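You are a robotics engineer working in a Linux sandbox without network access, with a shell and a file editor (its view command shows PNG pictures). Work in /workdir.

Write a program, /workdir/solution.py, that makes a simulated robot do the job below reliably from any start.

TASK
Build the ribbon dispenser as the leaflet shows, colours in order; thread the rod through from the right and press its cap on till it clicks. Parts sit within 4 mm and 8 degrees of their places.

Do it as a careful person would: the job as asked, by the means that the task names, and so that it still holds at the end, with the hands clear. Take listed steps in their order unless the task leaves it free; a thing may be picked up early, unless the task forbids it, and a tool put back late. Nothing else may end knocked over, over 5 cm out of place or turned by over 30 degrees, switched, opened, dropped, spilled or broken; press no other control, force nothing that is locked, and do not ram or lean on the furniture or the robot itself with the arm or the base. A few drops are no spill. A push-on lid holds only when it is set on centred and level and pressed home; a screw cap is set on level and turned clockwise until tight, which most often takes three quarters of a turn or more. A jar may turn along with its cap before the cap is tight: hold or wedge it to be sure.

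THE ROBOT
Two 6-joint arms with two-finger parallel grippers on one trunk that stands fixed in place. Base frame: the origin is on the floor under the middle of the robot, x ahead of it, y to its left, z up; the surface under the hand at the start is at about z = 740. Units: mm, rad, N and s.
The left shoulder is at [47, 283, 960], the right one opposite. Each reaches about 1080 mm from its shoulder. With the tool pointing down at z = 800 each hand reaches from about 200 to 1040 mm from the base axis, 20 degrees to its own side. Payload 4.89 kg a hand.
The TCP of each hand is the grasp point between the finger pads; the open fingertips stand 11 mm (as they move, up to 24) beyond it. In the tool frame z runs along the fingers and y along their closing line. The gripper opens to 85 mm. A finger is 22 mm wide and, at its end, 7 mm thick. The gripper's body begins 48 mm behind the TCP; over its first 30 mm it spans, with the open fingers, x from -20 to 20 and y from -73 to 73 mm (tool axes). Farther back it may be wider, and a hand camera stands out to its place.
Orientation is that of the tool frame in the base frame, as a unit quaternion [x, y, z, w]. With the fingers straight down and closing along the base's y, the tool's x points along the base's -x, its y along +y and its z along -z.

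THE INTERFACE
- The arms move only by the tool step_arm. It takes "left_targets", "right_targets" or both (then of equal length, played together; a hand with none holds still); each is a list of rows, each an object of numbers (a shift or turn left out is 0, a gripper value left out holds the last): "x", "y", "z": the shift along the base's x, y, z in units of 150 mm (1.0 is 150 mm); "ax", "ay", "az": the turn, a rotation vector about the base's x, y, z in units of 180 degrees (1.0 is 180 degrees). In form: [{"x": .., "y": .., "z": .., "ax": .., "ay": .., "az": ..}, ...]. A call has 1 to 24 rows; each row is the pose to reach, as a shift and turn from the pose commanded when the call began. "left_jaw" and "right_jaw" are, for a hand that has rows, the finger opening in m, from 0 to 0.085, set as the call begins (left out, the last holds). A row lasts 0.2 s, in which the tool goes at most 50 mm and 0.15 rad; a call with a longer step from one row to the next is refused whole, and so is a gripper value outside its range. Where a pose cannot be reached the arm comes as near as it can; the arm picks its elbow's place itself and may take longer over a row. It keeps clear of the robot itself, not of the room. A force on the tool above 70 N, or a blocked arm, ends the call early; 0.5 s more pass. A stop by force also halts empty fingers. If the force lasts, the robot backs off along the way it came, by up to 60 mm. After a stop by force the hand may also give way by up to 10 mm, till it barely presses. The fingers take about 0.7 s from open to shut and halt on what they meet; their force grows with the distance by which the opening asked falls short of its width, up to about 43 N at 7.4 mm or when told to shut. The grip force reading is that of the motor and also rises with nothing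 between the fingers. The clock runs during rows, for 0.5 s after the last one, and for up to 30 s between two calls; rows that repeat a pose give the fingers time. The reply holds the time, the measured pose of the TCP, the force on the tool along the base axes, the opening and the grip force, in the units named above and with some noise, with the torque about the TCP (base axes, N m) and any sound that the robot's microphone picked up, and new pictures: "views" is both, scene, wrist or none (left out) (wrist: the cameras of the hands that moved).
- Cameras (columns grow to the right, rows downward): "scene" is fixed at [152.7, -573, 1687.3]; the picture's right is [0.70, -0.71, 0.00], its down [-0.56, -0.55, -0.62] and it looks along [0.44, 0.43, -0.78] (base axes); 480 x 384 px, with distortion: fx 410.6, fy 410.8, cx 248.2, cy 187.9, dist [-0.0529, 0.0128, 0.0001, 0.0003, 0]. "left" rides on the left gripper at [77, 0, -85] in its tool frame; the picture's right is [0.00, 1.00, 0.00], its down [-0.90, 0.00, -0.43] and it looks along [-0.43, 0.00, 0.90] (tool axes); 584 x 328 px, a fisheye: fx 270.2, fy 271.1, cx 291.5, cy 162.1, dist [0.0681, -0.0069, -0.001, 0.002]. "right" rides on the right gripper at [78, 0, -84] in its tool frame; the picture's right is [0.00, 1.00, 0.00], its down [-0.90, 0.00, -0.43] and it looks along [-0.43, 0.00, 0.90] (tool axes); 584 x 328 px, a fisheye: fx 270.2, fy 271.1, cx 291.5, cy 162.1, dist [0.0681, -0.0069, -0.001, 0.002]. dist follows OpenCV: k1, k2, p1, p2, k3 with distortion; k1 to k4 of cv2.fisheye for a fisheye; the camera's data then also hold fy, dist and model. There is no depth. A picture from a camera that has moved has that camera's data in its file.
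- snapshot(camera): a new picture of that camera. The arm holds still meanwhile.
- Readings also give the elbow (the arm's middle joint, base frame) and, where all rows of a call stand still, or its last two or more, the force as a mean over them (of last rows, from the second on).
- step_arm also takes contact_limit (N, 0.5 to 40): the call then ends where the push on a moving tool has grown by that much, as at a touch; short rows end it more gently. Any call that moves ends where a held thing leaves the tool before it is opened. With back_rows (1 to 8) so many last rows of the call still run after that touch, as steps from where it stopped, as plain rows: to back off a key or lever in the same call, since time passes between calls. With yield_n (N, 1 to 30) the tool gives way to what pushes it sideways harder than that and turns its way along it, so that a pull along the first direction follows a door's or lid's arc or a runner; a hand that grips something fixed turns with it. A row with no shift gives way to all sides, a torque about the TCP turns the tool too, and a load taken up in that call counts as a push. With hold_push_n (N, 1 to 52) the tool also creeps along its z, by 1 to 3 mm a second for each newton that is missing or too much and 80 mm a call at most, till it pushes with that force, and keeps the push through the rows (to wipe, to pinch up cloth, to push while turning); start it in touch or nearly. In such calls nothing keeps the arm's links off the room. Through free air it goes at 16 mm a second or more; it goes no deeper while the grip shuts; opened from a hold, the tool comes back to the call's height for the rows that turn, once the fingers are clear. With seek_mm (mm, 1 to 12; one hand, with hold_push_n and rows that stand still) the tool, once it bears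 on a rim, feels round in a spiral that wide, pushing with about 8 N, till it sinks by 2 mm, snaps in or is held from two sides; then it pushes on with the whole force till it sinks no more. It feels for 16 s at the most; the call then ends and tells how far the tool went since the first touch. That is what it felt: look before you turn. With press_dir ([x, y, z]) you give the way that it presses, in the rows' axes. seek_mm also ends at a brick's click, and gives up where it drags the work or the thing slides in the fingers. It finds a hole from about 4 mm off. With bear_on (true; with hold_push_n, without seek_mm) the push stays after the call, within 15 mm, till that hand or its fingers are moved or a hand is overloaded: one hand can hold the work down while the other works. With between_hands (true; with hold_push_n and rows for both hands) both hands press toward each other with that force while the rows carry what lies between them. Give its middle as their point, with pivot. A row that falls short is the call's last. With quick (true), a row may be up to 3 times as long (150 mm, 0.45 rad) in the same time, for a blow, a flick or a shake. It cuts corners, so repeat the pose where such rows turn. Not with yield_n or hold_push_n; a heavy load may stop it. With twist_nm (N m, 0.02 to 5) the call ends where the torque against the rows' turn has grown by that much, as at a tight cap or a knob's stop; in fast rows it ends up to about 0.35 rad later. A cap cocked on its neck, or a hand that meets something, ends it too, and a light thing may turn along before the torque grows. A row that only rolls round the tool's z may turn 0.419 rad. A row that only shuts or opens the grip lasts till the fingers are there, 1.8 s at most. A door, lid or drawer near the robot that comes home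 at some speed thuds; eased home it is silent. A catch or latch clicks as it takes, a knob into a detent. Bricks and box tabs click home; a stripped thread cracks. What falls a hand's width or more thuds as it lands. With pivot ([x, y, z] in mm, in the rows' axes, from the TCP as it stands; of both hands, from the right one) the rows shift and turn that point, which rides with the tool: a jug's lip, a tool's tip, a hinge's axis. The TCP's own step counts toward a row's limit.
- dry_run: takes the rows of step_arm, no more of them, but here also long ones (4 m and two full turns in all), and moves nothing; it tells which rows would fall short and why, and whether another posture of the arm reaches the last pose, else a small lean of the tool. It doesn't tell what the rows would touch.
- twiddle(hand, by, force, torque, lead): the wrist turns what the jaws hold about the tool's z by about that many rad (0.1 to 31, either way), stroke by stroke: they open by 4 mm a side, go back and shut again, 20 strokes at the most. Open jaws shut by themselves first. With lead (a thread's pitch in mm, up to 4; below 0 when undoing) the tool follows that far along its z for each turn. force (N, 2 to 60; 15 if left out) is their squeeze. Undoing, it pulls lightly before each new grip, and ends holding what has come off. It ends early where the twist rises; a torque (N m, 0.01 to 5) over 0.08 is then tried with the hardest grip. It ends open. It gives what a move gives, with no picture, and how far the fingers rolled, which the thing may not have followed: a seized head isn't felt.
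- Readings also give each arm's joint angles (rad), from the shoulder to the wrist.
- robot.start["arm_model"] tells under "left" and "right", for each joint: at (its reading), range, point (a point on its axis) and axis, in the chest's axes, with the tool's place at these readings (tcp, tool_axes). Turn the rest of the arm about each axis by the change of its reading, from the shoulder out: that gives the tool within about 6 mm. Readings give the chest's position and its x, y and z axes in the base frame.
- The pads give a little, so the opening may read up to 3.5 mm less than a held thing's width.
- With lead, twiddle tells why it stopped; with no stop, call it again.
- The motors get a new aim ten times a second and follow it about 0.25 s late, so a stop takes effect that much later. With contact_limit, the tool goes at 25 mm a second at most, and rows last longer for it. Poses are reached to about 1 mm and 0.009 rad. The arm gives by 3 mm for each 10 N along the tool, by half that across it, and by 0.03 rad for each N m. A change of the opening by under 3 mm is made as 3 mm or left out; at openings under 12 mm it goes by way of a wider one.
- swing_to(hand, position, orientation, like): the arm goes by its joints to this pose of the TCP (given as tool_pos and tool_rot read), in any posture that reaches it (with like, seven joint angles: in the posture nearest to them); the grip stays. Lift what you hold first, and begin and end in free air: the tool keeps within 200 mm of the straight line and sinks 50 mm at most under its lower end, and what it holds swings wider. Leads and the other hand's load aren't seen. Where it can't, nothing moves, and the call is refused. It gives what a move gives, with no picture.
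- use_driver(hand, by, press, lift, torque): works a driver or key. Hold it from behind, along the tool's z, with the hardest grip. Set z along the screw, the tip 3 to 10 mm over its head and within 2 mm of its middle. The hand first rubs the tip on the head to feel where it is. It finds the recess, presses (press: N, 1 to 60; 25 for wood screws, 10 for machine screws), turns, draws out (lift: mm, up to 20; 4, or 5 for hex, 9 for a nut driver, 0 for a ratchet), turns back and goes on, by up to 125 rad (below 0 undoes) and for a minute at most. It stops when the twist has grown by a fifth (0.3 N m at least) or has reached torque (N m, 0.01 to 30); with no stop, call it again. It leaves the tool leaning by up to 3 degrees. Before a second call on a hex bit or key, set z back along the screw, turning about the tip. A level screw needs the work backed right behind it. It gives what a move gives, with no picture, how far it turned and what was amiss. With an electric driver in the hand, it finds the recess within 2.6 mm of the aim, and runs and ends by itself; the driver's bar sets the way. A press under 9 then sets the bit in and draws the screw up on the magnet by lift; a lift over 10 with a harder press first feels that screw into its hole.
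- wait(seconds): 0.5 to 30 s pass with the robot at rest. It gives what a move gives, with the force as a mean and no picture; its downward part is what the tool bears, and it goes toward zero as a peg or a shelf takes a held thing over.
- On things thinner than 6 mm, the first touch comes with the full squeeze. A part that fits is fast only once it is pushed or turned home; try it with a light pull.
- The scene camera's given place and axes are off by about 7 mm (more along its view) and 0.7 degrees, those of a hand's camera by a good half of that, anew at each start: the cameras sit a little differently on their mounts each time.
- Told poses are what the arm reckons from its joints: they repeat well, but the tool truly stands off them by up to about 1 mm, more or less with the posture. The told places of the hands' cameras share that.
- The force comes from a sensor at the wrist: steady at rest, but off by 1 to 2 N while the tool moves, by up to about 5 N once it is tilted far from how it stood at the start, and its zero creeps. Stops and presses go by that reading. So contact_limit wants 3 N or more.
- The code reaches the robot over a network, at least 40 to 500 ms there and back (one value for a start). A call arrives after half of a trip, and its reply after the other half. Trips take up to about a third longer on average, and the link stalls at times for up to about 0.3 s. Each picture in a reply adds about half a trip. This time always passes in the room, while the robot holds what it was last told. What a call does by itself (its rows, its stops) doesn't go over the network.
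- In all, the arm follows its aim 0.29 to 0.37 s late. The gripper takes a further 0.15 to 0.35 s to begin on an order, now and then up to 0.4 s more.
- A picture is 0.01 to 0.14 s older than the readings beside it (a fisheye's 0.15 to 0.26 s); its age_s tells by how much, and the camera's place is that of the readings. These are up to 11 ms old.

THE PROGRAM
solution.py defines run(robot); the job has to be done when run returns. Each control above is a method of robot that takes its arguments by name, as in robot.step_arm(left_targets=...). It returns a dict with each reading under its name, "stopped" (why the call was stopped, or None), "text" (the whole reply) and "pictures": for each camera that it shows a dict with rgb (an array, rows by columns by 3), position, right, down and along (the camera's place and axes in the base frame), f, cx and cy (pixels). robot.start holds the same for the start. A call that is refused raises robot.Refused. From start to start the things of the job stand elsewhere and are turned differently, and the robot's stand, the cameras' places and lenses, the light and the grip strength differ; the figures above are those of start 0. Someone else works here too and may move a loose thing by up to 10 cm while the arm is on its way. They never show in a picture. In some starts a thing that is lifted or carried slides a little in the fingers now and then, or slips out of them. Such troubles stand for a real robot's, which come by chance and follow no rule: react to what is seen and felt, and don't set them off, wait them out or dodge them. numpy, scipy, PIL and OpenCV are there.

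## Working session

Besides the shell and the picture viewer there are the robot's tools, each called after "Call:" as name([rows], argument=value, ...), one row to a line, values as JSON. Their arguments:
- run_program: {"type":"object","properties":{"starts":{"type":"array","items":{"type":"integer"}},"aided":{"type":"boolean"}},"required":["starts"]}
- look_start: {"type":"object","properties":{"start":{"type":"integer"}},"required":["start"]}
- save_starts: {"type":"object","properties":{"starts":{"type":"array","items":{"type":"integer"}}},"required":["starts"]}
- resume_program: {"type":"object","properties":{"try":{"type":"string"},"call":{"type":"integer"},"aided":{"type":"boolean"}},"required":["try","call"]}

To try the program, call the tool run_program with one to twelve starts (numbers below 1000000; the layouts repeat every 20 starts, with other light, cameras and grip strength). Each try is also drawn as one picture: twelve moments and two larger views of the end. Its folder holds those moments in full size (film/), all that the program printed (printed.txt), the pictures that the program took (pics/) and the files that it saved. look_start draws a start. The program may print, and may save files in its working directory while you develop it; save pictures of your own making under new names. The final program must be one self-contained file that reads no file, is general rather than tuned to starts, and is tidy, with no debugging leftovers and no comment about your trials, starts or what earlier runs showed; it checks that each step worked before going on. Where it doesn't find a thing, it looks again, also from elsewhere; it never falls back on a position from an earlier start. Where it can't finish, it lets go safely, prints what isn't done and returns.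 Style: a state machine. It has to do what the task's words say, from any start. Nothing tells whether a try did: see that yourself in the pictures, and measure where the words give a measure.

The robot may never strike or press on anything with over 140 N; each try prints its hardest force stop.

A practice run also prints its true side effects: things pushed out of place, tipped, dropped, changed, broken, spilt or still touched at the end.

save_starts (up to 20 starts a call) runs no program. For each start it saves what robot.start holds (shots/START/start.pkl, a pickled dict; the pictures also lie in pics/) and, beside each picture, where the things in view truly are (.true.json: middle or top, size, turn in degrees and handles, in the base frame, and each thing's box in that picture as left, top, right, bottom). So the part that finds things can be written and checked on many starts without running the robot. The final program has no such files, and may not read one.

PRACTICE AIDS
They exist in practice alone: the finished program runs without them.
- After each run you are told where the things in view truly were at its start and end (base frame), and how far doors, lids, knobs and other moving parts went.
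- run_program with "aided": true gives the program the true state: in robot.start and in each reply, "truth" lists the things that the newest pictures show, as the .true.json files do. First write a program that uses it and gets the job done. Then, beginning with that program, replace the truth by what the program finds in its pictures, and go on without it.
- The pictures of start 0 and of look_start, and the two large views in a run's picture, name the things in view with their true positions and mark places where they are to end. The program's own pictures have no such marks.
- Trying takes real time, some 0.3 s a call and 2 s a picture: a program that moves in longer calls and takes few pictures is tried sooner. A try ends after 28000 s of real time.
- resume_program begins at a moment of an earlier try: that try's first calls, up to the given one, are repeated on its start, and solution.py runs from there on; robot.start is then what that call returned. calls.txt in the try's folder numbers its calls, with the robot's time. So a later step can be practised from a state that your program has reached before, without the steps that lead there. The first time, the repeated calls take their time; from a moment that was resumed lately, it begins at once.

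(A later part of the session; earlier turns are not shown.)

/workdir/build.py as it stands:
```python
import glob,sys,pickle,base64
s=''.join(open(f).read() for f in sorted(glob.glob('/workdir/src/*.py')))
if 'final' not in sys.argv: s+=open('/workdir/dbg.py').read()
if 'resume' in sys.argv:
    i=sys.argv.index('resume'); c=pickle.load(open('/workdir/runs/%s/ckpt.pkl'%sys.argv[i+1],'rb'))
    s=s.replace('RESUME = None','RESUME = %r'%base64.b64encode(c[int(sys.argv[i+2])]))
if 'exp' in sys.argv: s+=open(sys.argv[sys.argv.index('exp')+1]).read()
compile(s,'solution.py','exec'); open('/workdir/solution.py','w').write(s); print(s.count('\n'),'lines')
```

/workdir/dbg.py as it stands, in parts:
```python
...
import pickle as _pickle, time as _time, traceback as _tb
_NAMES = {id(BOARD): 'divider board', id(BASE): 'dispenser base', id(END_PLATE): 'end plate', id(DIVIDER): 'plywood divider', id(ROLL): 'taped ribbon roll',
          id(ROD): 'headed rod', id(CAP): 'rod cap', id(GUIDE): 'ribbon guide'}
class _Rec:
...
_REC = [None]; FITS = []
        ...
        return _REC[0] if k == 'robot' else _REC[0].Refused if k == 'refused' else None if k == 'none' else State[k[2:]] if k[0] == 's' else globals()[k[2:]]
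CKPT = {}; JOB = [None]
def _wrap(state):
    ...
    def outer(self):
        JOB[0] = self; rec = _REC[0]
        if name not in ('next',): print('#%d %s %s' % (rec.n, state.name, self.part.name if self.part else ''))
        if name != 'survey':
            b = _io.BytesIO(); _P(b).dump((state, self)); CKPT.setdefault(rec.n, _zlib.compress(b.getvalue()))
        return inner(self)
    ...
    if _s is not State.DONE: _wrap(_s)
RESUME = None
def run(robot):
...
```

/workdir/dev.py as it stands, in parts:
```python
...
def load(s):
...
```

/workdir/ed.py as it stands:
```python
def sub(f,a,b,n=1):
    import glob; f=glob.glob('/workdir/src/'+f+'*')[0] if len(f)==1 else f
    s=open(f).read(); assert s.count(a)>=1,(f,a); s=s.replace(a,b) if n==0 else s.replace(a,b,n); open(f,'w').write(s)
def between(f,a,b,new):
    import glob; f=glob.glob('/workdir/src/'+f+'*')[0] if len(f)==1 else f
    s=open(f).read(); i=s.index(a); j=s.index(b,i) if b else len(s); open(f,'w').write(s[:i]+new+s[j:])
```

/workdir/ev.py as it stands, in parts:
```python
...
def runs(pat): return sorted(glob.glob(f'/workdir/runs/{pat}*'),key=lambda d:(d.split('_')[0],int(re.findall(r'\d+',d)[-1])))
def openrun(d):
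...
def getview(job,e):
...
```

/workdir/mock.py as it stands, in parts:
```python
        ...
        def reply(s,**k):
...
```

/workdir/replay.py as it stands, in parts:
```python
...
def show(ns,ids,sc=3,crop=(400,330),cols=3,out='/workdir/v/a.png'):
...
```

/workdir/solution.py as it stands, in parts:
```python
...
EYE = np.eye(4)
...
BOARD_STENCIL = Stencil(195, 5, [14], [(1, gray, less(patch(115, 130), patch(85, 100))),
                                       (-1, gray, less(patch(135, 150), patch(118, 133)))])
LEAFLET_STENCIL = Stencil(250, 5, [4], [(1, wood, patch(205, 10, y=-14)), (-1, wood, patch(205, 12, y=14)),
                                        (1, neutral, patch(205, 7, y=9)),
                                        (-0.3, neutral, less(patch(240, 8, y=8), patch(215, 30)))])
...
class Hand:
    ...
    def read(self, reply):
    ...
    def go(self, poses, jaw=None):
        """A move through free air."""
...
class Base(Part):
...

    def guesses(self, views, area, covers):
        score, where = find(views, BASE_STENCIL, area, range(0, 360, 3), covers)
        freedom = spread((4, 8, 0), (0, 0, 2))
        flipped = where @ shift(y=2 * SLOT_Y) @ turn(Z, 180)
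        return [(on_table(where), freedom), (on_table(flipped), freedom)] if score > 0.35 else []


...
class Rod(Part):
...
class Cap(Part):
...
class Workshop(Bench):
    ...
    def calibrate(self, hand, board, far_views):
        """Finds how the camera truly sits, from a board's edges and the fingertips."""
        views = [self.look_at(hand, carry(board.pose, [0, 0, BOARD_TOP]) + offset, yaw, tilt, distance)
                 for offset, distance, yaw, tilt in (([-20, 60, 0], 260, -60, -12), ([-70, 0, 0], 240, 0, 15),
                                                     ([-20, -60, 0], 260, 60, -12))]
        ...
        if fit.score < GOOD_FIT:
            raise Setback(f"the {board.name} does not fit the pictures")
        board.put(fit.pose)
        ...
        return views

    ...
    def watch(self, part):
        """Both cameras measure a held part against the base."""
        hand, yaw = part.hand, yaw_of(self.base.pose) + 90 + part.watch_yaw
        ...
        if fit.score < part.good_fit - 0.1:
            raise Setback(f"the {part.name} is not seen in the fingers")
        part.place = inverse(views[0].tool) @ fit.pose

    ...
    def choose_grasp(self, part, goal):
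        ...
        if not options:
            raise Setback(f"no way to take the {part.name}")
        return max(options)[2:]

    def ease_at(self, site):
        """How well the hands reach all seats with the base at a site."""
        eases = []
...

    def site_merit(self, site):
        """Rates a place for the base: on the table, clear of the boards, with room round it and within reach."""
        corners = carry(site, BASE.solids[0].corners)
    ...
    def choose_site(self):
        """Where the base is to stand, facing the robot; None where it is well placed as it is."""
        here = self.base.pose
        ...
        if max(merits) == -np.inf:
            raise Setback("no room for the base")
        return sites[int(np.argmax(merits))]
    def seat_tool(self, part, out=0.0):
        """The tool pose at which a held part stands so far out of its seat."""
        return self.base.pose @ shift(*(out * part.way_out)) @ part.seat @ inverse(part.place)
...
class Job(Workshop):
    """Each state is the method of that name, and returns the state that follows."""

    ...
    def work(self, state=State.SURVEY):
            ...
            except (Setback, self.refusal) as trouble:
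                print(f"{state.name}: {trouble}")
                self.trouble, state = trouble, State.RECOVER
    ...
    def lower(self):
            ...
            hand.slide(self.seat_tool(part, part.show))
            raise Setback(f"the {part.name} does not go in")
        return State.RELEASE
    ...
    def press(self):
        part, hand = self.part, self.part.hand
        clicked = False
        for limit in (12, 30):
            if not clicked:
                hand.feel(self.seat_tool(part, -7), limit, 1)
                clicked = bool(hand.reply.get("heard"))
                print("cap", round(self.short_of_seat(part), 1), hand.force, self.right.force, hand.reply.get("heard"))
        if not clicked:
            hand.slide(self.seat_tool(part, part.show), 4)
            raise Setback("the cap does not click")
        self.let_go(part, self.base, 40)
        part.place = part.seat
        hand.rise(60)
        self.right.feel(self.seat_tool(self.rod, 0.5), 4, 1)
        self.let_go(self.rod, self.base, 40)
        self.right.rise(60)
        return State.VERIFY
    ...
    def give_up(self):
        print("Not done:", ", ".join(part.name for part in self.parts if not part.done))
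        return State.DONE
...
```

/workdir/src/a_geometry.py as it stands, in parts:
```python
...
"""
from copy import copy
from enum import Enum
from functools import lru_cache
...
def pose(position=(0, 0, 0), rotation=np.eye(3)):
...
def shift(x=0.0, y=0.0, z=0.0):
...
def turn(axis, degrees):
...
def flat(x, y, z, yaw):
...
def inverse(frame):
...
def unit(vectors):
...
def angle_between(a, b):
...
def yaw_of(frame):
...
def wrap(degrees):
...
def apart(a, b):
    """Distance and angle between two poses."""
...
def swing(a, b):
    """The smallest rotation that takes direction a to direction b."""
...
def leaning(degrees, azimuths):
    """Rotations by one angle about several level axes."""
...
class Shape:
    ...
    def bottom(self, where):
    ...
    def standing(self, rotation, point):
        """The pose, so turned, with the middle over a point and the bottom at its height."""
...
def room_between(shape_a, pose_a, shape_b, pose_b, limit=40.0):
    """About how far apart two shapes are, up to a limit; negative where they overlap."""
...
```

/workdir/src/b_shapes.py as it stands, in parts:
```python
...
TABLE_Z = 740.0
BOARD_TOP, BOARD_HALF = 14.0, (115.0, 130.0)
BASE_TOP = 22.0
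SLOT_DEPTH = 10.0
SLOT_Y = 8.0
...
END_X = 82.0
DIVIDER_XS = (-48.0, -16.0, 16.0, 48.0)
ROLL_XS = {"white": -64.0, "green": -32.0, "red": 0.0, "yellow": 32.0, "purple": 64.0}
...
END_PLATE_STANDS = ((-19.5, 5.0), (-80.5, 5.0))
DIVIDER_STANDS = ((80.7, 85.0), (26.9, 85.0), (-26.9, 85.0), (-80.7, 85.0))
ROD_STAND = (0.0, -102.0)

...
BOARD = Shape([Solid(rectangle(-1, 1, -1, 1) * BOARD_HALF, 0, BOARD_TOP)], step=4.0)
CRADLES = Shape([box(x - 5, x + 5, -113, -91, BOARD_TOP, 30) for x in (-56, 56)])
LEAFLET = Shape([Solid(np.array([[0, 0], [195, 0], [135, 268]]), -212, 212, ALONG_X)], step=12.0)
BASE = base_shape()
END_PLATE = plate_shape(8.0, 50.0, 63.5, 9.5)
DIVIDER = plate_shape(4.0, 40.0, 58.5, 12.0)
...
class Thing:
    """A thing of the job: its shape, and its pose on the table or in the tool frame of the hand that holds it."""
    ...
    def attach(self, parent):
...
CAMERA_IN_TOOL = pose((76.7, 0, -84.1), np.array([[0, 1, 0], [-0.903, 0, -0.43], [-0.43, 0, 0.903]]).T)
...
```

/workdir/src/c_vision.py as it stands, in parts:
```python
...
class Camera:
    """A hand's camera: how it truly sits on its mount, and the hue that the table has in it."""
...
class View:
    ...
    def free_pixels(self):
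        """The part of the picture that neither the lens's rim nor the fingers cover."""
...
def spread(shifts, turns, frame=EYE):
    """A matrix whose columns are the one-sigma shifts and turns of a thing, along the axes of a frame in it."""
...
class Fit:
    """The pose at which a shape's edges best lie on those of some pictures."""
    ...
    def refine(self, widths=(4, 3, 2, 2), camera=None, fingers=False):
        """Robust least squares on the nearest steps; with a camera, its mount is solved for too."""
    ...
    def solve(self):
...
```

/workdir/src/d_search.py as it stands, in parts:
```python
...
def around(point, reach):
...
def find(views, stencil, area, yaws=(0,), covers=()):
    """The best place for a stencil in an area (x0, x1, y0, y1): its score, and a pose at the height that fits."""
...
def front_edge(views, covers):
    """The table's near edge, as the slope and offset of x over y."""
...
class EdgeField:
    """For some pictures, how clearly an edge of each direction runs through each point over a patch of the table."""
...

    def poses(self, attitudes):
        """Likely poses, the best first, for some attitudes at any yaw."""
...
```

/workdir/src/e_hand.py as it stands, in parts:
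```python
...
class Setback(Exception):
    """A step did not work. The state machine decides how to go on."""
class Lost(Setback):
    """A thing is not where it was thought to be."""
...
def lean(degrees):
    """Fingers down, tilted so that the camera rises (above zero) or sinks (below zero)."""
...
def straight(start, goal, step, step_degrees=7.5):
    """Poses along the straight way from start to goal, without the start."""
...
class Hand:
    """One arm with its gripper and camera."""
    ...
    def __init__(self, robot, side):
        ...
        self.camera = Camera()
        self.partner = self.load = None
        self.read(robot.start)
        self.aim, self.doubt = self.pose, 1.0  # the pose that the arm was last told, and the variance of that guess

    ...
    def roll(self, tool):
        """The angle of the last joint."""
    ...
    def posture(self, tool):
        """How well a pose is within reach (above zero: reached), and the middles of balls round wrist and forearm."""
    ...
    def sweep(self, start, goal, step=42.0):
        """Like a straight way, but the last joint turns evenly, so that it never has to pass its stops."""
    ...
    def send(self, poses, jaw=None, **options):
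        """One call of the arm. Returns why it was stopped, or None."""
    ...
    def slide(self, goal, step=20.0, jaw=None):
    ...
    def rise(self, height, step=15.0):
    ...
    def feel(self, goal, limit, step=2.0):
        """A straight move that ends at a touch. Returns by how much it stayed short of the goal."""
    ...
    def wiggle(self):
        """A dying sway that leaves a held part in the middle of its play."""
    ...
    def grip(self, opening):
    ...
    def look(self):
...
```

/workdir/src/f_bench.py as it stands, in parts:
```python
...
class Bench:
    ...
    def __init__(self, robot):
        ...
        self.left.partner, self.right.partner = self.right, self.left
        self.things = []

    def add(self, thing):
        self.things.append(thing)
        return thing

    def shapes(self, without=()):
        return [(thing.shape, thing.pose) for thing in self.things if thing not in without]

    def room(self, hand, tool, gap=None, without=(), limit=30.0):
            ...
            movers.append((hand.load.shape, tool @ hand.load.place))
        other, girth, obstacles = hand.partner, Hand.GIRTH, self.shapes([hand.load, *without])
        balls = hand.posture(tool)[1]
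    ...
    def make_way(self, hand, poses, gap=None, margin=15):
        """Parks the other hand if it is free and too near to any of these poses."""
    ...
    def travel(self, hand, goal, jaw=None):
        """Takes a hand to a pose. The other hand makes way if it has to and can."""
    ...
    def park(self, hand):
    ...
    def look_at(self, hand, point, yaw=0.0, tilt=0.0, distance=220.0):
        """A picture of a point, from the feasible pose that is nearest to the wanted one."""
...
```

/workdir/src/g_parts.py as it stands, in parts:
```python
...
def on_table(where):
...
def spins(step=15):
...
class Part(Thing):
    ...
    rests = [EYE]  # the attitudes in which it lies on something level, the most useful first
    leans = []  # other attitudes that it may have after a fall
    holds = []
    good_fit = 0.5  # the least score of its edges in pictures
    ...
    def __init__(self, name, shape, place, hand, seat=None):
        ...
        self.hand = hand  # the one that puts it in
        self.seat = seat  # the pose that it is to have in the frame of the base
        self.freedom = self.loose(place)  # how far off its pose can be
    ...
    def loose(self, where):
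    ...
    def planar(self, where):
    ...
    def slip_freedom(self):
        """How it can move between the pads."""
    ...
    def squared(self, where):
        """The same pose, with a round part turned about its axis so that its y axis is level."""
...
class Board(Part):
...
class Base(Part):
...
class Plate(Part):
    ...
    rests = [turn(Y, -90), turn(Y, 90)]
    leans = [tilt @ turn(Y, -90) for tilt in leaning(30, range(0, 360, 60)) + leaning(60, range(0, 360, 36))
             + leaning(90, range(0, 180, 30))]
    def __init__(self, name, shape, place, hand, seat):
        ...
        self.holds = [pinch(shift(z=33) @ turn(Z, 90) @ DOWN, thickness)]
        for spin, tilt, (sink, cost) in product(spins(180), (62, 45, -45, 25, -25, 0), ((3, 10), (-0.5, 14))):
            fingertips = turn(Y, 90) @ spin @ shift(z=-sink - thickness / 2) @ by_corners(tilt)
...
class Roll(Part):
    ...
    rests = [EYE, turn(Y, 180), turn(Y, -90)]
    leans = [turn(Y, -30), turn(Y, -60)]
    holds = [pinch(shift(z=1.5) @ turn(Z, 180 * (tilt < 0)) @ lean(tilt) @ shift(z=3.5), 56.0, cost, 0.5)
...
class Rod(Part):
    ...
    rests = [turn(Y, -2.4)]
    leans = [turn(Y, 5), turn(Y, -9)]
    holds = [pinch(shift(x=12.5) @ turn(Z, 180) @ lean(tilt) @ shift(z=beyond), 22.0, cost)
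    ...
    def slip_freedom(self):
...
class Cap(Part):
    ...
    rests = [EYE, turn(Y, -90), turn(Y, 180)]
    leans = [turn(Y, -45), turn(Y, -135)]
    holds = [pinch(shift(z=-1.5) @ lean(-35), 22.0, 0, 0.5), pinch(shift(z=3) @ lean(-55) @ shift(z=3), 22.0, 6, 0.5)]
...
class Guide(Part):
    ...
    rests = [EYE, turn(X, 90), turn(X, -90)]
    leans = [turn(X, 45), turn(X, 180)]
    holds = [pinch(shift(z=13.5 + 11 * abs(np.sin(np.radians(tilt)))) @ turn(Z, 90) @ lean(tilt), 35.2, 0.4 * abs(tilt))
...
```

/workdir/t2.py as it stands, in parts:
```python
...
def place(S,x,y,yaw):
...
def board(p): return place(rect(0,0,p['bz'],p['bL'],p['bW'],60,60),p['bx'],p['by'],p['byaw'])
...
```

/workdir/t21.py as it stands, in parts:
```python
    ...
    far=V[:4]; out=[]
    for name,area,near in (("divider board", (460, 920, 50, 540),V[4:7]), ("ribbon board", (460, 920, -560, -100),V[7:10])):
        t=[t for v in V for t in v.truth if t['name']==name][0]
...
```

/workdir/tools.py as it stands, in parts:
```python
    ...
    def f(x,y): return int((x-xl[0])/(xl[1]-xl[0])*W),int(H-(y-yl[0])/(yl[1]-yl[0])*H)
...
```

```bash
cd /workdir && cat > e2.py <<'E'
from ed import *
sub('f','''        self.things = []

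    def add(self, thing):
        self.things.append(thing)
        return thing

    def shapes(self, without=()):
        return [(thing.shape, thing.pose) for thing in self.things if thing not in without]
''','''        self.things, self.boards, self.lost = [], [], []
        self.front = None  # the table's near edge

    def shapes(self, without=()):
        return [(thing.shape, thing.pose) for thing in self.things if thing not in without and thing not in self.lost]

    def off_boards(self, points):
        """How far points lie outside the boards' outlines; negative over a board."""
        return np.min([(abs(carry(inverse(board.pose), points)[..., :2]) - BOARD_HALF).max(-1) for board in self.boards], 0)

    def ground(self, point):
        """The point of the table or of a board under a point."""
        return np.r_[point[:2], TABLE_Z + BOARD_TOP * (self.off_boards(point) < 0)]
''')
sub('f','''        other, girth, obstacles = hand.partner, Hand.GIRTH, self.shapes([hand.load, *without])''','''        other, girth, obstacles = hand.partner, Hand.GIRTH, self.shapes([hand.load, *self.riders(hand.load), *without])''')
sub('f','''    def off_boards(''','''    def riders(self, carrier):
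        return [thing for thing in self.things if carrier is not None and thing.parent is carrier]

    def off_boards(''')
E
python e2.py; git status >/dev/null 2>&1; cat > src/h_workshop.py <<'E'
# ====================================================================== seeing where things are

WORK_AREA = (350, 1050, -680, 600)


class Surveyor(Bench):
    """Keeps the known poses of things in step with what the cameras show."""

    def overview(self, x):
        views = []
        for yaw, stations in ((-80, ((self.left, 430), (self.right, -150))), (80, ((self.right, -430), (self.left, 150)))):
            for hand, y in stations:
                rotation = turn(Z, yaw) @ lean(-12)
                self.travel(hand, shift(*([x, y, 1200] - carry(rotation, CAMERA_IN_TOOL[:3, 3]))) @ rotation, 85)
            views += [self.left.look(), self.right.look()]
        return views

    def calibrate(self, hand, board, far_views):
        """Finds how the camera truly sits, from a board's edges and the fingertips."""
        self.park(hand.partner)
        views = [self.look_at(hand, carry(board.pose, [0, 0, BOARD_TOP]) + offset, yaw, tilt, distance)
                 for offset, distance, yaw, tilt in (([-20, 60, 0], 260, -60, -12), ([-70, 0, 0], 240, 0, 15),
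                                                     ([-20, -60, 0], 260, 60, -12))]
        used = views + [view for view in far_views if view.camera is hand.camera]
        fit = Fit(used, BOARD, board.pose, spread((8, 8, 0), (0, 0, 2))).refine((12, 10), hand.camera)
        fit.refine((8, 5, 3, 2), hand.camera).refine((4, 3, 2, 2), hand.camera, fingers=True)
        if fit.score < 0.7:
            raise Setback(f"the {board.name} does not fit the pictures")
        board.put(fit.pose)
        for view in used:
            view.free = view.free_pixels()
        return views

    def map_table(self, x):
        """Finds the leaflet, the boards and all parts, from a row of viewpoints so far ahead."""
        self.things, self.lost = [], []
        self.left.camera, self.right.camera = Camera(), Camera()
        views, yaws = self.overview(x), range(-120, -59, 3)
        self.things = [Thing("leaflet", LEAFLET, on_table(find(views, LEAFLET_STENCIL, (700, 1150, -400, 350), yaws)[1]))]
        self.boards = [Board(name, on_table(find(views, BOARD_STENCIL, area, yaws, self.shapes())[1]))
                       for name, area in (("divider board", (460, 920, 50, 540)), ("ribbon board", (460, 920, -560, -100)))]
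        views += self.calibrate(self.left, self.boards[0], views) + self.calibrate(self.right, self.boards[1], views)
        self.park(self.right)
        self.list_parts(*self.boards)
        self.things += [*self.plates, self.rod]
        for part in (*self.rolls, self.base, self.guide, self.cap):
            guesses = part.guesses(views, WORK_AREA, self.shapes())
            if guesses:
                where, part.freedom = min(guesses, key=lambda guess: abs(self.afloat(part, guess[0])) * (part is self.cap))
                part.put(where)
            else:
                self.lose(part, (self.boards[0].middle + self.boards[1].middle) / 2)
            self.things.append(part)
        self.things += [*self.boards, Thing("cradles", CRADLES, self.boards[1].pose).attach(self.boards[1])]
        self.front = front_edge(views[:4], self.shapes())

    def list_parts(self, dividers, ribbons):
        def plate(name, shape, stand, x):
            return Plate(name, shape, dividers.pose @ shift(*stand, BOARD_TOP - SLOT_DEPTH), self.left,
                         shift(x, SLOT_Y, BASE_TOP - SLOT_DEPTH)).attach(dividers)

        self.base = Base("base", BASE, EYE, self.left)
        self.plates = [plate("end plate", END_PLATE, stand, x) for stand, x in zip(END_PLATE_STANDS, (END_X, -END_X))]
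        self.plates += [plate("divider", DIVIDER, stand, x) for stand, x in zip(DIVIDER_STANDS, DIVIDER_XS)]
        self.rolls = [Roll(colour, self.right) for colour in ROLL_XS]
        self.rod = Rod(ribbons.pose @ shift(*ROD_STAND), self.right).attach(ribbons)
        self.cap, self.guide = Cap(self.left), Guide(self.left)
        self.parts = [self.base, *self.plates, *self.rolls, self.rod, self.cap, self.guide]

    def lose(self, part, near=None):
        """Notes that a part has to be searched for."""
        part.put(part.pose if near is None else part.shape.standing(part.rests[0], self.ground(near)))
        part.freedom = part.loose(part.pose)
        if part not in self.lost:
            self.lost.append(part)

    # ---- parts at rest

    def afloat(self, part, where):
        """How high a part's bottom is over the ground under its middle."""
        return part.shape.bottom(where) - self.ground(carry(where, part.shape.middle))[2]

    def gap_round(self, part, where, limit=40.0, without=()):
        """The least distance of a part at a pose from the other things; negative where it is in one."""
        others = self.shapes([part, *self.riders(part), *without])
        return min(room_between(part.shape, where, shape, other, limit) for shape, other in others)

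    def fit(self, part, views, guess, freedom, play=1.0):
        riders = self.riders(part)
        blockers = self.shapes([part, *riders]) + [(rider.shape, guess @ rider.place) for rider in riders]
        return Fit(views, part.shape, guess, freedom, blockers, play).solve()

    def hunt(self, part, views, centre, reach):
        """Fits of a part at the places and attitudes where edges suggest that it may have landed."""
        covers = self.shapes([part, *self.riders(part), self.base, *self.boards])
        tried = []
        for where in EdgeField(views, centre, reach, part.shape, covers).poses(part.rests[:2] + part.leans + part.rests[2:]):
            middle = carry(where, part.shape.middle)
            alike = [other for other in tried if np.linalg.norm(carry(other, part.shape.middle) - middle) < 20]
            fresh = all(angle_between(where[2, :3], other[2, :3]) > 5 for other in alike)
            if len(tried) < 14 and len(alike) < 5 and fresh and self.gap_round(part, where) > -5:
                tried.append(where)
        fits = [self.fit(part, views, where, part.loose(where)) for where in tried]
        return [fit for fit in fits if fit.count > 0.15 * len(part.shape.points) and self.gap_round(part, fit.pose) > -4
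                and part.shape.bottom(fit.pose) > TABLE_Z - 5]

    def settle(self, part, fit):
        """The fit of the part lying flat on the ground, if that explains the pictures about as well."""
        where = part.squared(fit.pose)
        up = min((rest[2, :3] for rest in part.rests), key=lambda up: angle_between(up, where[2, :3]))
        if angle_between(up, where[2, :3]) < 20 and abs(self.afloat(part, where)) < 9:
            rotation = swing(where[:3, :3] @ up, Z) @ pose(rotation=where[:3, :3])
            lying = part.shape.standing(rotation, self.ground(carry(where, part.shape.middle)))
            flat_fit = self.fit(part, fit.views, lying, part.planar(lying))
            if flat_fit.score > fit.score - 0.06 and self.gap_round(part, flat_fit.pose) > -2.5:
                return flat_fit
        return fit

    def find_part(self, part, centre, distance=220.0, reach=130.0):
        """Looks at a place from two sides and updates the pose of a part that is near it. Returns the pictures."""
        hand = self.left if centre[1] > 0 else self.right
        if part.hand and abs(centre[1]) < 200 or hand.load:
            hand = part.hand if part.hand and not part.hand.load else hand.partner if hand.load else hand
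        views = [self.look_at(hand, centre, yaw, -8, distance) for yaw in (-45, 45)]
        covers = self.shapes([part, *self.riders(part), *self.boards])
        guesses = part.guesses(views, around(centre, reach), covers)
        guesses += [(part.pose, part.freedom)] * bool(np.linalg.norm(part.middle - centre) < reach)
        fits = [self.fit(part, views, *guess) for guess in guesses]
        if all(fit.score < part.good_fit + 0.08 for fit in fits):
            fits += self.hunt(part, views, centre, reach)
        best = max(fits, key=lambda fit: fit.score * fit.count / (fit.count + 15), default=None)
        if best is None or best.score < part.good_fit:
            raise Lost(part)
        if best.freedom is not part.freedom or part.parent is None:
            part.parent, best = None, self.settle(part, best)
        where = part.squared(best.pose)
        part.freedom = best.freedom if apart(where, best.pose)[1] < 20 or best.freedom.shape[1] < 5 else part.loose(where)
        part.put(where, part.parent)
        return views

    def track(self, thing, views):
        """Updates the pose of the base or of a board from pictures. Returns these, lined up with it."""
        for scale in (1, 4):
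            fit = self.fit(thing, views, thing.pose, scale * thing.planar(thing.pose))
            if fit.score > thing.good_fit:
                thing.put(fit.pose)
                return fit.views
        raise Lost(thing)

    # ---- parts in a hand or in their seats

    def watch(self, part):
        """Both cameras measure a held part against the base."""
        hand, other = part.hand, part.hand.partner
        nose, mouth = part.watch_points
        point = (carry(part.pose, nose) + carry(self.base.pose, mouth)) / 2
        closes_lengthwise = abs(hand.pose[:3, 1] @ self.base.pose[:3, 0]) > 0.7
        yaw = yaw_of(self.base.pose) + 90 - other.sign * (90 if closes_lengthwise else 10)
        side_view = self.look(other) if other.load else self.look_at(other, point, yaw, part.watch_tilt, 200)
        views = self.track(self.base, [self.look(hand), side_view])
        near, far = (self.fit(part, views, part.pose, scale * part.slip_freedom(), 0.2) for scale in (1, 3))
        fit = far if far.score > near.score + 0.08 else near
        if fit.score < part.good_fit - 0.1:
            raise Setback(f"the {part.name} is not seen in the fingers")
        part.put(fit.pose, hand)

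    def seated(self, part, views):
        """Whether pictures show a part in its seat, rather than somewhere near it."""
        seat = self.base.pose @ part.seat
        play = np.c_[spread((0.7, 0.7, 0.7), (1.2, 1.2, 1.2), shift(*part.shape.middle)), np.r_[part.seat[0, :3], 0, 0, 0]]
        there, near = (self.fit(part, views, seat, freedom, 0.2) for freedom in (play, part.loose(seat)))
        return there.score > max(0.45, near.score - 0.12)

    def look_round_base(self):
        hand = self.right if self.left.load else self.left
        yaws = yaw_of(self.base.pose) + 90 + np.array([-45, 45])
        return self.track(self.base, [self.look_at(hand, self.base.middle + 25 * Z, yaw, -20, 230) for yaw in yaws])


# ====================================================================== planning

class Grasp(NamedTuple):
    """A hand with a hold, turned by one of the part's symmetries."""

    merit: float
    hand: Hand
    hold: Hold
    symmetry: np.ndarray

    def tool(self, where):
        return where @ self.symmetry @ self.hold.tool


def above(tool, height=55.0):
    """The pose from which open fingers sink round a part."""
    closing = tool[:3, 1]
    return shift(*(height * unit(Z - closing * closing[2]))) @ tool


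class Planner(Surveyor):
    """Chooses grasps, and places to put things."""

    BEST_MERIT = 27.0

    def rate(self, hand, part, tool, hold):
        """How good a tool pose at a part is, by room and reach; None where it is impossible."""
        if angle_between(tool[:3, 2], -Z) > 72 or abs(tool[2, 1]) > 0.72:
            return None
        ease = min(hand.posture(where)[0] for where in (tool, above(tool)))
        without = [part, *self.riders(part)] + [hand.partner] * (hand.partner.load is None)
        lows, rooms = [], []
        checks = [(lows, tool, gap, 0, 3) for gap in (hold.width, hold.opening)]
        checks += [(rooms, way, hold.opening, 2, 15) for way in straight(tool, above(tool), 12)]
        for found, where, gap, least, enough in checks:
            found.append(self.room(hand, where, gap, without, enough) if ease > 0 else least)
            if found[-1] <= least:
                return None
        return min(rooms) + 2 * min(lows) + 0.05 * min(ease, 120) - 0.02 * abs(hand.roll(tool)) - hold.cost

    def grasps(self, hand, part, where, holds):
        """The possible grasps of a part at a pose, for the holds in their order."""
        for hold, symmetry in product(holds, part.symmetries):
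            merit = self.rate(hand, part, where @ symmetry @ hold.tool, hold)
            if merit is not None:
                yield Grasp(merit, hand, hold, symmetry)

    def best_grasp(self, hand, part, where, holds):
        best = None
        for hold in sorted(holds, key=lambda hold: hold.cost):
            if best is None or best.merit < self.BEST_MERIT - hold.cost - 5:
                found = list(self.grasps(hand, part, where, [hold])) + [best] * (best is not None)
                best = max(found, key=lambda grasp: grasp.merit, default=None)
        return best

    def seating_holds(self, part, seat):
        """The holds with which its hand can bring a part to a pose and let go."""
        hand = part.hand
        without = [part, *self.riders(part)] + [hand.partner] * (hand.partner.load is None)
        out = shift(*(part.show * seat[:3, :3] @ part.way_out)) if part is self.base else \
            shift(*(part.show * self.base.pose[:3, :3] @ part.way_out))
        return [hold for hold in part.holds if angle_between((seat @ hold.tool)[:3, 2], -Z) < 65
                and min(hand.posture(way @ seat @ hold.tool)[0] for way in (EYE, out)) > 0
                and min(self.room(hand, seat @ hold.tool, hold.width + more, without, 2) for more in (0, 10)) > 1]

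    def spots(self, part):
        """Clear points of the table or of a board, well apart, the best first."""
        points = np.array([self.ground(point) for point in product(range(480, 831, 25), range(-480, 481, 25), [TABLE_Z])])
        rooms = np.full(len(points), 120.0)
        for shape, where in self.shapes([part, *self.boards]):
            for solid in shape.solids:
                rooms = np.minimum(rooms, solid.distance(carry(inverse(where), points + 10 * Z)))
        merits = rooms - 0.12 * np.linalg.norm(points[:, :2] - [620, 150 * part.hand.sign], axis=1)
        usable = (abs(self.off_boards(points)) > 45) & (points[:, 0] - np.polyval(self.front, points[:, 1]) > 70) & (rooms > 45)
        chosen = []
        for point in points[usable][np.argsort(-merits[usable])]:
            if all(np.linalg.norm(point - other) > 60 for other in chosen):
                chosen.append(point)
        return chosen[:12]

    def lies_clear(self, part, where):
        """Whether a part at a pose is wholly on the table or on one board, and away from other things."""
        skin = carry(where, part.shape.skin)
        off = self.off_boards(skin)
        return (off.min() > 8 or off.max() < -4) and (skin[:, 0] - np.polyval(self.front, skin[:, 1])).min() > 30 \
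            and self.gap_round(part, where, 20, self.boards) >= 20

    def plan_shift(self, part, seating):
        """A grasp of an awkwardly lying part, and a pose to give it from which it can go to its seat."""
        hands = [hand for hand in (part.hand, part.hand.partner) if not hand.load]
        picks = [self.best_grasp(hand, part, part.pose, [hold]) for hand in hands for hold in part.holds]
        picks = sorted((pick for pick in picks if pick), key=lambda pick: -pick.merit)
        for rest, spot, spin in product(part.rests[:2] if picks else [], self.spots(part), spins(20)):
            where = part.shape.standing(spin @ rest, spot)
            nearby = (part.shape.standing(turn(Z, yaw) @ spin @ rest, spot) for yaw in (0, -8, 8))
            if self.lies_clear(part, where) and all(any(self.grasps(part.hand, part, near, seating)) for near in nearby):
                for pick in picks:
                    put = self.best_grasp(pick.hand, part, where, [pick.hold])
                    if put:
                        return pick, where @ put.symmetry
        raise Setback(f"no way to take the {part.name}")

    def plan(self, part, seat):
        """A grasp, and where to set the part down first; None there if it can go straight to its seat."""
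        seating = self.seating_holds(part, seat)
        grasp = self.best_grasp(part.hand, part, part.pose, seating)
        return (grasp, None) if grasp else self.plan_shift(part, seating)

    def seat_tool(self, part, out=0.0):
        """The tool pose at which a held part stands so far out of its seat."""
        return self.base.pose @ shift(*(out * part.way_out)) @ part.seat @ inverse(part.place)

    # ---- a site for the base

    def ease_at(self, site):
        """How well the hands reach all seats with the base at a site."""
        parts = (*self.plates[:2], self.rolls[0], self.rolls[-1], self.rod, self.cap, self.guide)
        return min(part.hand.posture(site @ shift(*(out * part.way_out)) @ part.seat @ part.holds[0].tool)[0]
                   for part in parts for out in (0, part.show))

    def site_merit(self, site):
        """Rates a place for the base: on the table, clear of the boards, with room round it and within reach."""
        corners = carry(site, BASE.solids[0].corners)
        room = min(40, (corners[:, 0] - np.polyval(self.front, corners[:, 1])).min())
        for shape, where in self.shapes([self.base]):
            between = room_between(BASE, site, shape, where, 120)
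            if shape in (BOARD, CRADLES) and site is self.base.pose:
                continue
            if between < 5:
                return -np.inf
            room = min(room, between + {BOARD: 25, CRADLES: 25, LEAFLET: -70}.get(shape, 0))
        ease = self.ease_at(site)
        if room < 5 or ease < 12:
            return -np.inf
        return room + 0.3 * min(ease, 60) - 0.3 * abs(wrap(yaw_of(site) + 90)) - 0.05 * abs(site[0, 3] - 640)

    def choose_site(self):
        """Where the base is to stand, facing the robot; None where it is well placed as it is."""
        here = self.base.pose
        middle = (self.boards[0].middle + self.boards[1].middle) / 2
        sites = [flat(middle[0] + dx, middle[1] + dy, TABLE_Z, yaw)
                 for dx in range(-200, 121, 20) for dy in range(-80, 121, 20) for yaw in (-105, -90, -75)]
        merits = [self.site_merit(site) - 0.03 * apart(site, here)[0] for site in sites]
        level = apart(here, flat(*here[:2, 3], TABLE_Z, yaw_of(here))) < (0.5, 0.5)
        if level and abs(wrap(yaw_of(here) + 90)) < 22 and self.site_merit(here) > max(max(merits) - 20, 0):
            return None
        if max(merits) == -np.inf:
            raise Setback("no room for the base")
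        return sites[int(np.argmax(merits))]


E
cat > src/i_job.py <<'E'
# ====================================================================== the state machine

State = Enum("State", "SURVEY NEXT SEARCH LOCATE TAKE LIFT MOVE_BASE SET_DOWN CARRY LINE_UP LOWER THREAD PRESS RELEASE "
                      "VERIFY FREE_ROD INSPECT RECOVER GIVE_UP DONE")


class Job(Planner):
    """Each state is the method of that name, and returns the state that follows."""

    PATIENCE = 8  # setbacks with one part

    def __init__(self, robot):
        super().__init__(robot)
        self.refusal = robot.Refused
        self.parts, self.part, self.views = [], None, []
        self.hand = None  # the one that works on the part
        self.spot = None  # where the part is to be set down, if not in its seat
        self.trouble, self.setbacks = None, 0

    def work(self, state=State.SURVEY):
        while state is not State.DONE:
            try:
                state = getattr(self, state.name.lower())()
            except (Setback, self.refusal) as trouble:
                print(f"{state.name}: {trouble}")
                self.trouble, state = trouble, State.DONE if state is State.GIVE_UP else State.RECOVER

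    # ---- finding

    def survey(self):
        self.map_table((660, 600, 720)[self.setbacks % 3])
        return State.NEXT

    def next(self):
        """Picks the step that the state of the work calls for."""
        part = next((part for part in self.parts if not part.done), None)
        if part is not self.part:
            self.part, self.setbacks = part, 0
        if self.lost:
            return State.SEARCH
        if self.cap.done and self.right.load is self.rod:
            return State.FREE_ROD
        if part is None:
            return State.INSPECT
        if part.parent is self.base:
            return State.VERIFY
        if not isinstance(part.parent, Hand):
            return State.LOCATE
        if part is self.base:
            return State.MOVE_BASE
        return State.CARRY if self.spot is None else State.SET_DOWN

    def search(self):
        """Looks for a lost thing where it was last known, and then all over the table."""
        thing = self.lost[0]
        last = self.ground(thing.middle)
        places = [np.array([x, y, TABLE_Z]) for x in (540, 790) for y in (-440, -170, 100, 370)]
        for centre in [last] + sorted(places, key=lambda place: np.linalg.norm(place - last)):
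            with suppress(Lost):
                self.find_part(thing, centre, 290, 160)
                self.lost.remove(thing)
                return State.NEXT
        self.setbacks += 2
        raise Setback(f"the {thing.name} is nowhere on the table")

    def locate(self):
        part = self.part
        in_its_stand = part in self.plates and part.parent is not None
        self.views = [] if in_its_stand else self.find_part(part, part.middle)
        if part is self.base:
            part.seat = self.choose_site()
            if part.seat is None:
                part.done = True
                return State.NEXT
        return State.TAKE

    # ---- taking

    def take(self):
        part = self.part
        grasp, self.spot = self.plan(part, part.seat if part is self.base else self.base.pose @ part.seat)
        self.hand, part.hold = hand, hold = grasp.hand, grasp.hold
        self.travel(hand, above(grasp.tool(part.pose)), hold.opening)
        view = self.look(hand)
        if part in self.plates and part.parent:
            self.track(part.parent, [view])
        fit = self.fit(part, self.views + [view], part.pose, part.freedom)
        latest = Fit([view], part.shape, fit.pose, part.freedom / 3, fit.blockers).refine()
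        if latest.score < part.good_fit - 0.1 and latest.count > 15:
            raise Lost(part)
        part.put(fit.pose, part.parent)
        tool = grasp.tool(part.pose)
        self.make_way(hand, [tool], margin=8)
        hand.slide(above(tool))
        if hand.feel(tool, 6, 4) > 4:
            raise Lost(part)
        hand.unloaded = hand.force
        hand.grip(0)
        if not max(hold.width - 5, 1.5) < hand.gap < hold.width + 2.5:
            hand.grip(hold.opening)
            raise Lost(part)
        part.parent, part.place, hand.load = hand, inverse(hold.tool), part
        if part is self.rod and max(apart(hand.aim, self.seat_tool(part, self.short_of_seat(part)))) < 6:
            return State.THREAD
        return State.MOVE_BASE if part is self.base else State.LIFT

    def lift(self):
        """Draws a part up. Where it jams in a slot and takes its stand along, it is eased loose first."""
        hand = self.hand
        low = hand.aim
        for _ in range(4):
            if hand.feel(shift(z=14) @ low, 3.5, 2.5) < 2 and hand.force[2] - hand.unloaded[2] > -2:
                hand.rise(12)
                return State.NEXT
            hand.slide(low, 4)
            hand.wiggle()
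        self.let_go(self.part, None)
        raise Lost(self.part)

    def let_go(self, part, parent):
        hand = part.parent
        part.attach(parent)
        hand.load = None
        hand.grip(part.hold.width + 12)
        hand.slide(above(hand.aim, 60), 15)

    def put_down(self, part, where):
        """Lowers a part that hangs over a place till it touches, and lets go."""
        hand = part.parent
        hand.feel(shift(z=-4) @ where @ inverse(part.place), 9 if part is self.base else 4, 2.0)
        self.let_go(part, None)
        part.put(where)
        part.freedom = part.loose(where)

    def move_base(self):
        base, hand = self.base, self.base.hand
        start, goal = hand.aim, base.seat @ inverse(base.place)
        for height in (6, 22, 40, 60, 85):
            poses = hand.sweep(shift(z=height) @ start, shift(z=height) @ goal, 20)
            if all(self.room(hand, way, limit=6) > 4.5 for way in poses):
                break
        hand.rise(height, 5)
        hand.go([way for a, b in zip([hand.aim] + poses, poses) for way in straight(a, b, 12, 4.5)])
        self.put_down(base, base.seat)
        return State.LOCATE

    def set_down(self):
        self.travel(self.hand, shift(z=25) @ self.spot @ inverse(self.part.place))
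        self.put_down(self.part, self.spot)
        return State.LOCATE

    # ---- putting in

    def carry(self):
        self.travel(self.hand, self.seat_tool(self.part, self.part.show))
        return State.LINE_UP

    def line_up(self):
        part, hand = self.part, self.hand
        self.watch(part)
        self.make_way(hand, straight(hand.aim, self.seat_tool(part), 30), margin=12)
        hand.slide(self.seat_tool(part, part.show))
        hand.slide(self.seat_tool(part, part.depth + 9), 8)
        return {self.rod: State.THREAD, self.cap: State.PRESS}.get(part, State.LOWER)

    def short_of_seat(self, part):
        return (self.base.pose[:3, :3] @ part.way_out) @ (part.parent.pose - self.seat_tool(part))[:3, 3]

    def back_out(self, part, why):
        self.hand.feel(self.seat_tool(part, part.depth + 9), 8, 3)
        self.hand.slide(self.seat_tool(part, part.show))
        raise Setback(f"the {part.name} {why}")

    def lower(self):
        part, hand = self.part, self.hand
        across, along = self.base.pose[:3, :2].T
        for size in (1.0, 1.6, 2.3, None):
            hand.feel(self.seat_tool(part, -3), 4, 2.5 if part in self.rolls else 1.2)
            if self.short_of_seat(part) < 3:
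                return State.RELEASE
            if size is None or part in self.rolls or self.short_of_seat(part) > part.depth + 3:
                self.back_out(part, "does not go in")
            hand.rub(size * across, min(size, 1.2) * along)

    def thread(self):
        """Feeds the rod in more gently than the base would slide. Where it catches, it tries beside that line."""
        part, hand = self.part, self.hand
        for y, z in ((0, 0), (0, 1.7), (0, -1.7), (1.7, 0), (-1.7, 0)):
            beside = shift(*self.base.pose[:3, :3] @ [0, y, z])
            hand.feel(beside @ self.seat_tool(part, self.short_of_seat(part) + 6 * bool(y or z)), 8, 2)
            if hand.feel(beside @ self.seat_tool(part), 3.5, 2) < 3:
                self.track(self.base, [self.look(hand), self.look(hand.partner)])
                if self.short_of_seat(part) < 3:
                    part.done = True
                    return State.NEXT
        self.back_out(part, "does not go through")

    def press(self):
        """Presses the cap on the rod, whose head the other hand still holds."""
        part, hand = self.part, self.hand
        for _ in range(3):
            hand.feel(self.seat_tool(part, -25), 11, 1.2)
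            if hand.reply.get("heard"):
                hand.slide(self.seat_tool(part, -1), 2)
                return State.RELEASE
            if self.short_of_seat(part) > 5 and _ > 0:
                break
        self.back_out(part, "does not click")

    def release(self):
        self.let_go(self.part, self.base)
        self.part.place = self.part.seat
        return State.VERIFY

    def verify(self):
        part = self.part
        if not self.seated(part, self.track(self.base, [self.look(self.left), self.look(self.right)])) \
                and not self.seated(part, self.look_round_base()):
            raise Lost(part)
        part.done = True
        return State.NEXT

    def free_rod(self):
        self.right.feel(self.seat_tool(self.rod, 0.5), 4, 1)
        self.let_go(self.rod, self.base)
        return State.NEXT

    # ---- ending

    def inspect(self):
        self.park(self.right)
        views = self.look_round_base()
        doubtful = [part.name for part in self.parts[1:] if not self.seated(part, views)]
        self.park(self.left)
        print("Not seen in place: " + ", ".join(doubtful) if doubtful else "The dispenser is built.")
        return State.DONE

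    def recover(self):
        """Takes stock after a setback: what is lost, and what the hands still hold."""
        self.setbacks += 1
        if self.setbacks > self.PATIENCE:
            return State.GIVE_UP
        if self.front is None:
            return State.SURVEY
        if isinstance(self.trouble, Lost):
            self.lose(self.trouble.thing)
        for hand in (self.left, self.right):
            hand.send([hand.aim] * 5)
            if hand.load and hand.gap < 1.5:
                self.lose(hand.load, hand.load.middle)
                hand.load = None
            if not hand.load and hand.pose[2, 3] < TABLE_Z + 110:
                hand.slide(above(hand.aim), 12)
        return State.NEXT

    def give_up(self):
        print("Not done:", ", ".join(part.name for part in self.parts if not part.done) or "the last check" if self.parts
              else "nothing was found")
        for hand in (self.left, self.right):
            part = hand.load
            if part and not part.done:
                rotation = pose(rotation=part.pose[:3, :3])
                where = part.shape.standing(rotation, self.spots(part)[0])
                self.travel(hand, shift(z=30) @ where @ inverse(part.place))
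                self.put_down(part, where)
            elif part:
                self.let_go(part, self.base)
            self.park(hand)
        return State.DONE


def run(robot):
    Job(robot).work()
E
python - <<'E'
from ed import *
sub('a','from copy import copy\n','from contextlib import suppress\nfrom copy import copy\n')
sub('b','ROD_STAND = (0.0, -102.0)','ROD_STAND = (87.0, -102.0, 28.0)')
sub('e','        self.partner = self.load = None\n','        self.partner = self.load = None\n        self.unloaded = np.zeros(3)  # the force read just before the load was taken\n')
E
python build.py
```

```text
2011 lines
```

```bash
cd /workdir && cat > e3.py <<'E'
from ed import *
between('h','        hand = self.left if centre[1] > 0','        views = [self.look_at(hand, centre','''        hand = min((self.left, self.right), key=lambda hand: (hand.load is self.rod, hand.load is not None,
                                                              -hand.sign * centre[1] - 400 * (hand is part.hand)))
''')
between('h','        if best.freedom is not part.freedom or','        return views','''        if part.parent and best.freedom is part.freedom:
            part.put(best.pose, part.parent)
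        else:
            self.settle(part, best)
''')
between('h','    def settle','    def find_part','''    def settle(self, part, fit):
        """Takes a fit as a part's pose; or the part as lying flat on the ground, if that fits about as well."""
        where = part.squared(fit.pose)
        part.put(where)
        part.freedom = 0.7 * part.loose(where)
        up = min((rest[2, :3] for rest in part.rests), key=lambda up: angle_between(up, where[2, :3]))
        if angle_between(up, where[2, :3]) < 20 and abs(self.afloat(part, where)) < 9:
            rotation = swing(where[:3, :3] @ up, Z) @ pose(rotation=where[:3, :3])
            lying = part.shape.standing(rotation, self.ground(part.middle))
            flat_fit = self.fit(part, fit.views, lying, part.planar(lying))
            if flat_fit.score > fit.score - 0.06 and self.gap_round(part, flat_fit.pose) > -2.5:
                part.put(flat_fit.pose)
                part.freedom = flat_fit.freedom

''')
between('h','        for where in EdgeField','        fits = [self.fit(part, views, where','''        for where in EdgeField(views, centre, reach, part.shape, covers).poses(part.landings()):
            middle = carry(where, part.shape.middle)
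            alike = [other for other in tried if np.linalg.norm(carry(other, part.shape.middle) - middle) < 20]
            if len(tried) < 14 and len(alike) < 5 and all(apart(where, other)[1] > 20 for other in alike) \\
                    and self.gap_round(part, where) > -5:
                tried.append(where)
''')
between('h','        out = shift(*(part.show * seat','        return [hold for hold','''        out = shift(*(part.show * self.base.pose[:3, :3] @ part.way_out))
''')
between('d','    def poses(self','\n\n\n','''    def poses(self, rotations):
        """The best place for each of some rotations, the likeliest first."""
        return [where for _, where in sorted(map(self.best_place, rotations), key=lambda place: -place[0])]''')
sub('g','    leans = []  # other attitudes that it may have after a fall\n','    attitudes = [EYE]  # a sample of those that it may have after a fall\n')
between('g','    leans = [tilt @','\n\n','''    attitudes = [tilt @ turn(Y, -90) for tilt in [EYE] + leaning(30, range(0, 360, 60)) + leaning(60, range(0, 360, 36))
                 + leaning(90, range(0, 180, 30))]''')
sub('g','    leans = [turn(Y, -30), turn(Y, -60)]','    attitudes = [turn(Y, -tilt) for tilt in (0, 22, 45, 68, 90)]')
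sub('g','    leans = [turn(Y, 5), turn(Y, -9)]','    attitudes = [turn(Y, tilt) for tilt in (-18, -10, -2.4, 5, 13)]')
sub('g','    leans = [turn(Y, -45), turn(Y, -135)]','    attitudes = [turn(Y, -tilt) for tilt in range(0, 181, 45)]')
sub('g','    leans = [turn(X, 45), turn(X, 180)]','    attitudes = [turn(Y, pitch) @ turn(X, roll) for pitch in (0, -10, 10) for roll in (0, 45, 90, 180)]')
sub('g','((3, 10), (-0.5, 14))','((3, 25), (-0.5, 29))')
sub('g','''    def guesses(self, views, area, covers):
        """Poses that''','''    def landings(self):
        """Its attitudes at all yaws."""
        yaws = np.linspace(0, 360, int(1.2 * self.shape.radius) + 8, endpoint=False)
        return [turn(Z, yaw) @ attitude for attitude in self.attitudes
                for yaw in (yaws if self.axis is None or abs(attitude[2, :3] @ self.axis) < 0.99 else [0])]

    def guesses(self, views, area, covers):
        """Poses that''')
sub('g','''        self.seat = seat  # the pose that it is to have in the frame of the base''','''        self.seat = seat  # the pose that it is to have in the frame of the base; for the base itself, on the table''')
between('i','        for y, z in ((0, 0)','        self.back_out(part, "does not go through")','''        for y, z in ((0, 0), (0, 1.7), (0, -1.7), (1.7, 0), (-1.7, 0)):
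            beside = shift(*self.base.pose[:3, :3] @ [0, y, z])
            if y or z:
                hand.feel(beside @ self.seat_tool(part, self.short_of_seat(part) + 6), 8, 2)
            if hand.feel(beside @ self.seat_tool(part), 3.5, 2) < 3:
                self.track(self.base, [self.look(hand), self.look(hand.partner)])
                if self.short_of_seat(part) < 3:
                    part.done = True
                    return State.NEXT
''')
between('i','        for _ in range(3):\n            hand.feel(self.seat_tool(part, -25)','    def release','''        clicked = False
        for _ in range(3):
            hand.feel(self.seat_tool(part, -25), 11, 1.2)
            clicked = "snap" in str(hand.reply.get("heard"))
            if clicked or self.short_of_seat(part) > 5:
                break
        if not clicked:
            hand.slide(self.seat_tool(part, max(0, self.short_of_seat(part))), 2)
            if hand.feel(self.seat_tool(part, part.depth + 9), 6, 1.2) < 6:
                self.back_out(part, "neither clicks nor holds")
        hand.slide(self.seat_tool(part, -1), 2)
        part.done = True
        return State.RELEASE

''')
sub('i','''        self.part.place = self.part.seat
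        return State.VERIFY''','''        self.part.place = self.part.seat
        return State.FREE_ROD if self.part is self.cap else State.VERIFY''')
sub('i','''        if self.cap.done and self.right.load is self.rod:
            return State.FREE_ROD
''','''        if self.cap.done and self.right.load is self.rod:
            return State.FREE_ROD
''')
sub('i','return State.FREE_ROD if self.part is self.cap else State.VERIFY','return State.NEXT')
# dev wrapper
s=open('dbg.py').read()
s=s.replace('RESUME = None','''FAULTS = 0
def _trace(name):
    inner = getattr(Hand, name)
    def outer(self, *a, **k):
        r = inner(self, *a, **k); job = JOB[0]
        if job and job.part and self.load is job.part and job.part is not job.base and _STATE[0] in ('lower', 'thread', 'press'):
            print('     %s short %.1f F %s %s' % (name, job.short_of_seat(job.part), (job.base.pose[:3, :3].T @ (self.force - self.unloaded)).round(1), self.reply.get('heard') or ''))
        return r
    setattr(Hand, name, outer)
_trace('feel'); _trace('rub')
_go = Hand.go; _HIT = set(); _RNG = []
def _faulty(self, poses, jaw=None):
    job = JOB[0]
    if FAULTS and self.load and _STATE[0] in ('carry',) and id(self.load) not in _HIT:
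        if not _RNG: _RNG.append(np.random.default_rng(int(abs(job.boards[0].middle[0]) * 1000)))
        _HIT.add(id(self.load)); r = _RNG[0]
        if r.random() < FAULTS * (2 if self.load in (job.rod, job.cap, job.guide) else 1):
            k = int(r.integers(1, max(2, len(poses) - 1))); load = self.load
            if k > 2: _go(self, poses[:k - 2])
            self.load = None; self.send(poses[max(0, k - 2):k + 3][:20], load.hold.width + 25); self.load = load; self.grip(0)
            print('FAULT: dropped', load.name, 'row', k, 'of', len(poses)); raise Setback('injected slip')
    return _go(self, poses, jaw)
Hand.go = _faulty
_plan = Planner.plan
def _planned(self, part, seat):
    g, spot = _plan(self, part, seat); k = [h is g.hold for h in part.holds].index(True)
    if k or spot is not None: print('     plan: hold', k, g.hand.side, 'merit %.0f' % g.merit, 'up', part.pose[2, :3].round(2), 'spot', None if spot is None else spot[:3, 3].round())
    return g, spot
Planner.plan = _planned
RESUME = None''')
s=s.replace("JOB[0] = self; rec = _REC[0]","JOB[0] = self; rec = _REC[0]; _STATE[0] = name").replace("CKPT = {}; JOB = [None]","CKPT = {}; JOB = [None]; _STATE = [None]")
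s=s.replace("        if name != 'survey':","        if name not in ('survey', 'recover'):").replace("CKPT.setdefault(rec.n, _zlib.compress(b.getvalue()))","CKPT.setdefault(rec.n, _zlib.compress(b.getvalue()))")
open('dbg.py','w').write(s)
s=open('build.py').read()
s=s.replace("if 'exp' in","if 'faults' in sys.argv: s=s.replace('FAULTS = 0','FAULTS = '+sys.argv[sys.argv.index('faults')+1])\nif 'exp' in")
open('build.py','w').write(s)
E
python e3.py; python build.py; cp solution.py /tmp/new.py; cat > t22.py <<'E'
# replay the surveys of old runs through the new calibrate
from ev import *
import sys,time
for d in runs('014')+runs('012_start[356789]')+runs('012_start10'):
    log,ck=openrun(d)
    class J: pass
    job=J(); _REC[0]=_Rec(type('R',(),dict(start={},Refused=Exception))()); rob=type('R',(),dict(start=log[0][2]))()
    job.left,job.right=Hand(rob,'left'),Hand(rob,'right')
    V=[getview(job,log[i][2]) for i in range(1,min(ck)+1) if log[i][2].get('pictures')]
    far=V[:4]; out=[]
    lf=on_table(find(far, LEAFLET_STENCIL, (700, 1150, -400, 350), range(-120, -59, 3))[1])
    for name,area,near,h in (("divider board", (460, 920, 50, 540),V[4:7],job.left), ("ribbon board", (460, 920, -560, -100),V[7:10],job.right)):
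        t=[t for v in V for t in v.truth if t['name']==name][0]
        w=on_table(find(far, BOARD_STENCIL, area, range(-120, -59, 3), [(LEAFLET,lf)])[1]); used=near+[v for v in far if v.camera is near[0].camera]
        for mode in (0,1):
            h.camera.mount=EYE
            if mode: f=Fit(used,BOARD,w,spread((4,4,0),(0,0,1.5))).search().refine((10,8,5,3,2),h.camera)
            else: f=Fit(used,BOARD,w,spread((8,8,0),(0,0,2))).refine((12,10,8,5,3,2),h.camera)
            f.refine((4,3,2,2),h.camera,fingers=True)
            out.append('%.2f/%.1f z%.1f'%(f.score,np.linalg.norm(f.pose[:2,3]-t['centre'][:2]),h.camera.mount[2,3]))
    print(d.split('/')[-1],*out,sep='   ')
E
python t22.py
```

```text
2049 linesTraceback (most recent call last):
  File "/workdir/t22.py", line 7, in <module>
    job=J(); _REC[0]=_Rec(type('R',(),dict(start={},Refused=Exception))()); rob=type('R',(),dict(start=log[0][2]))()
                     ^^^^
NameError: name '_Rec' is not defined
```

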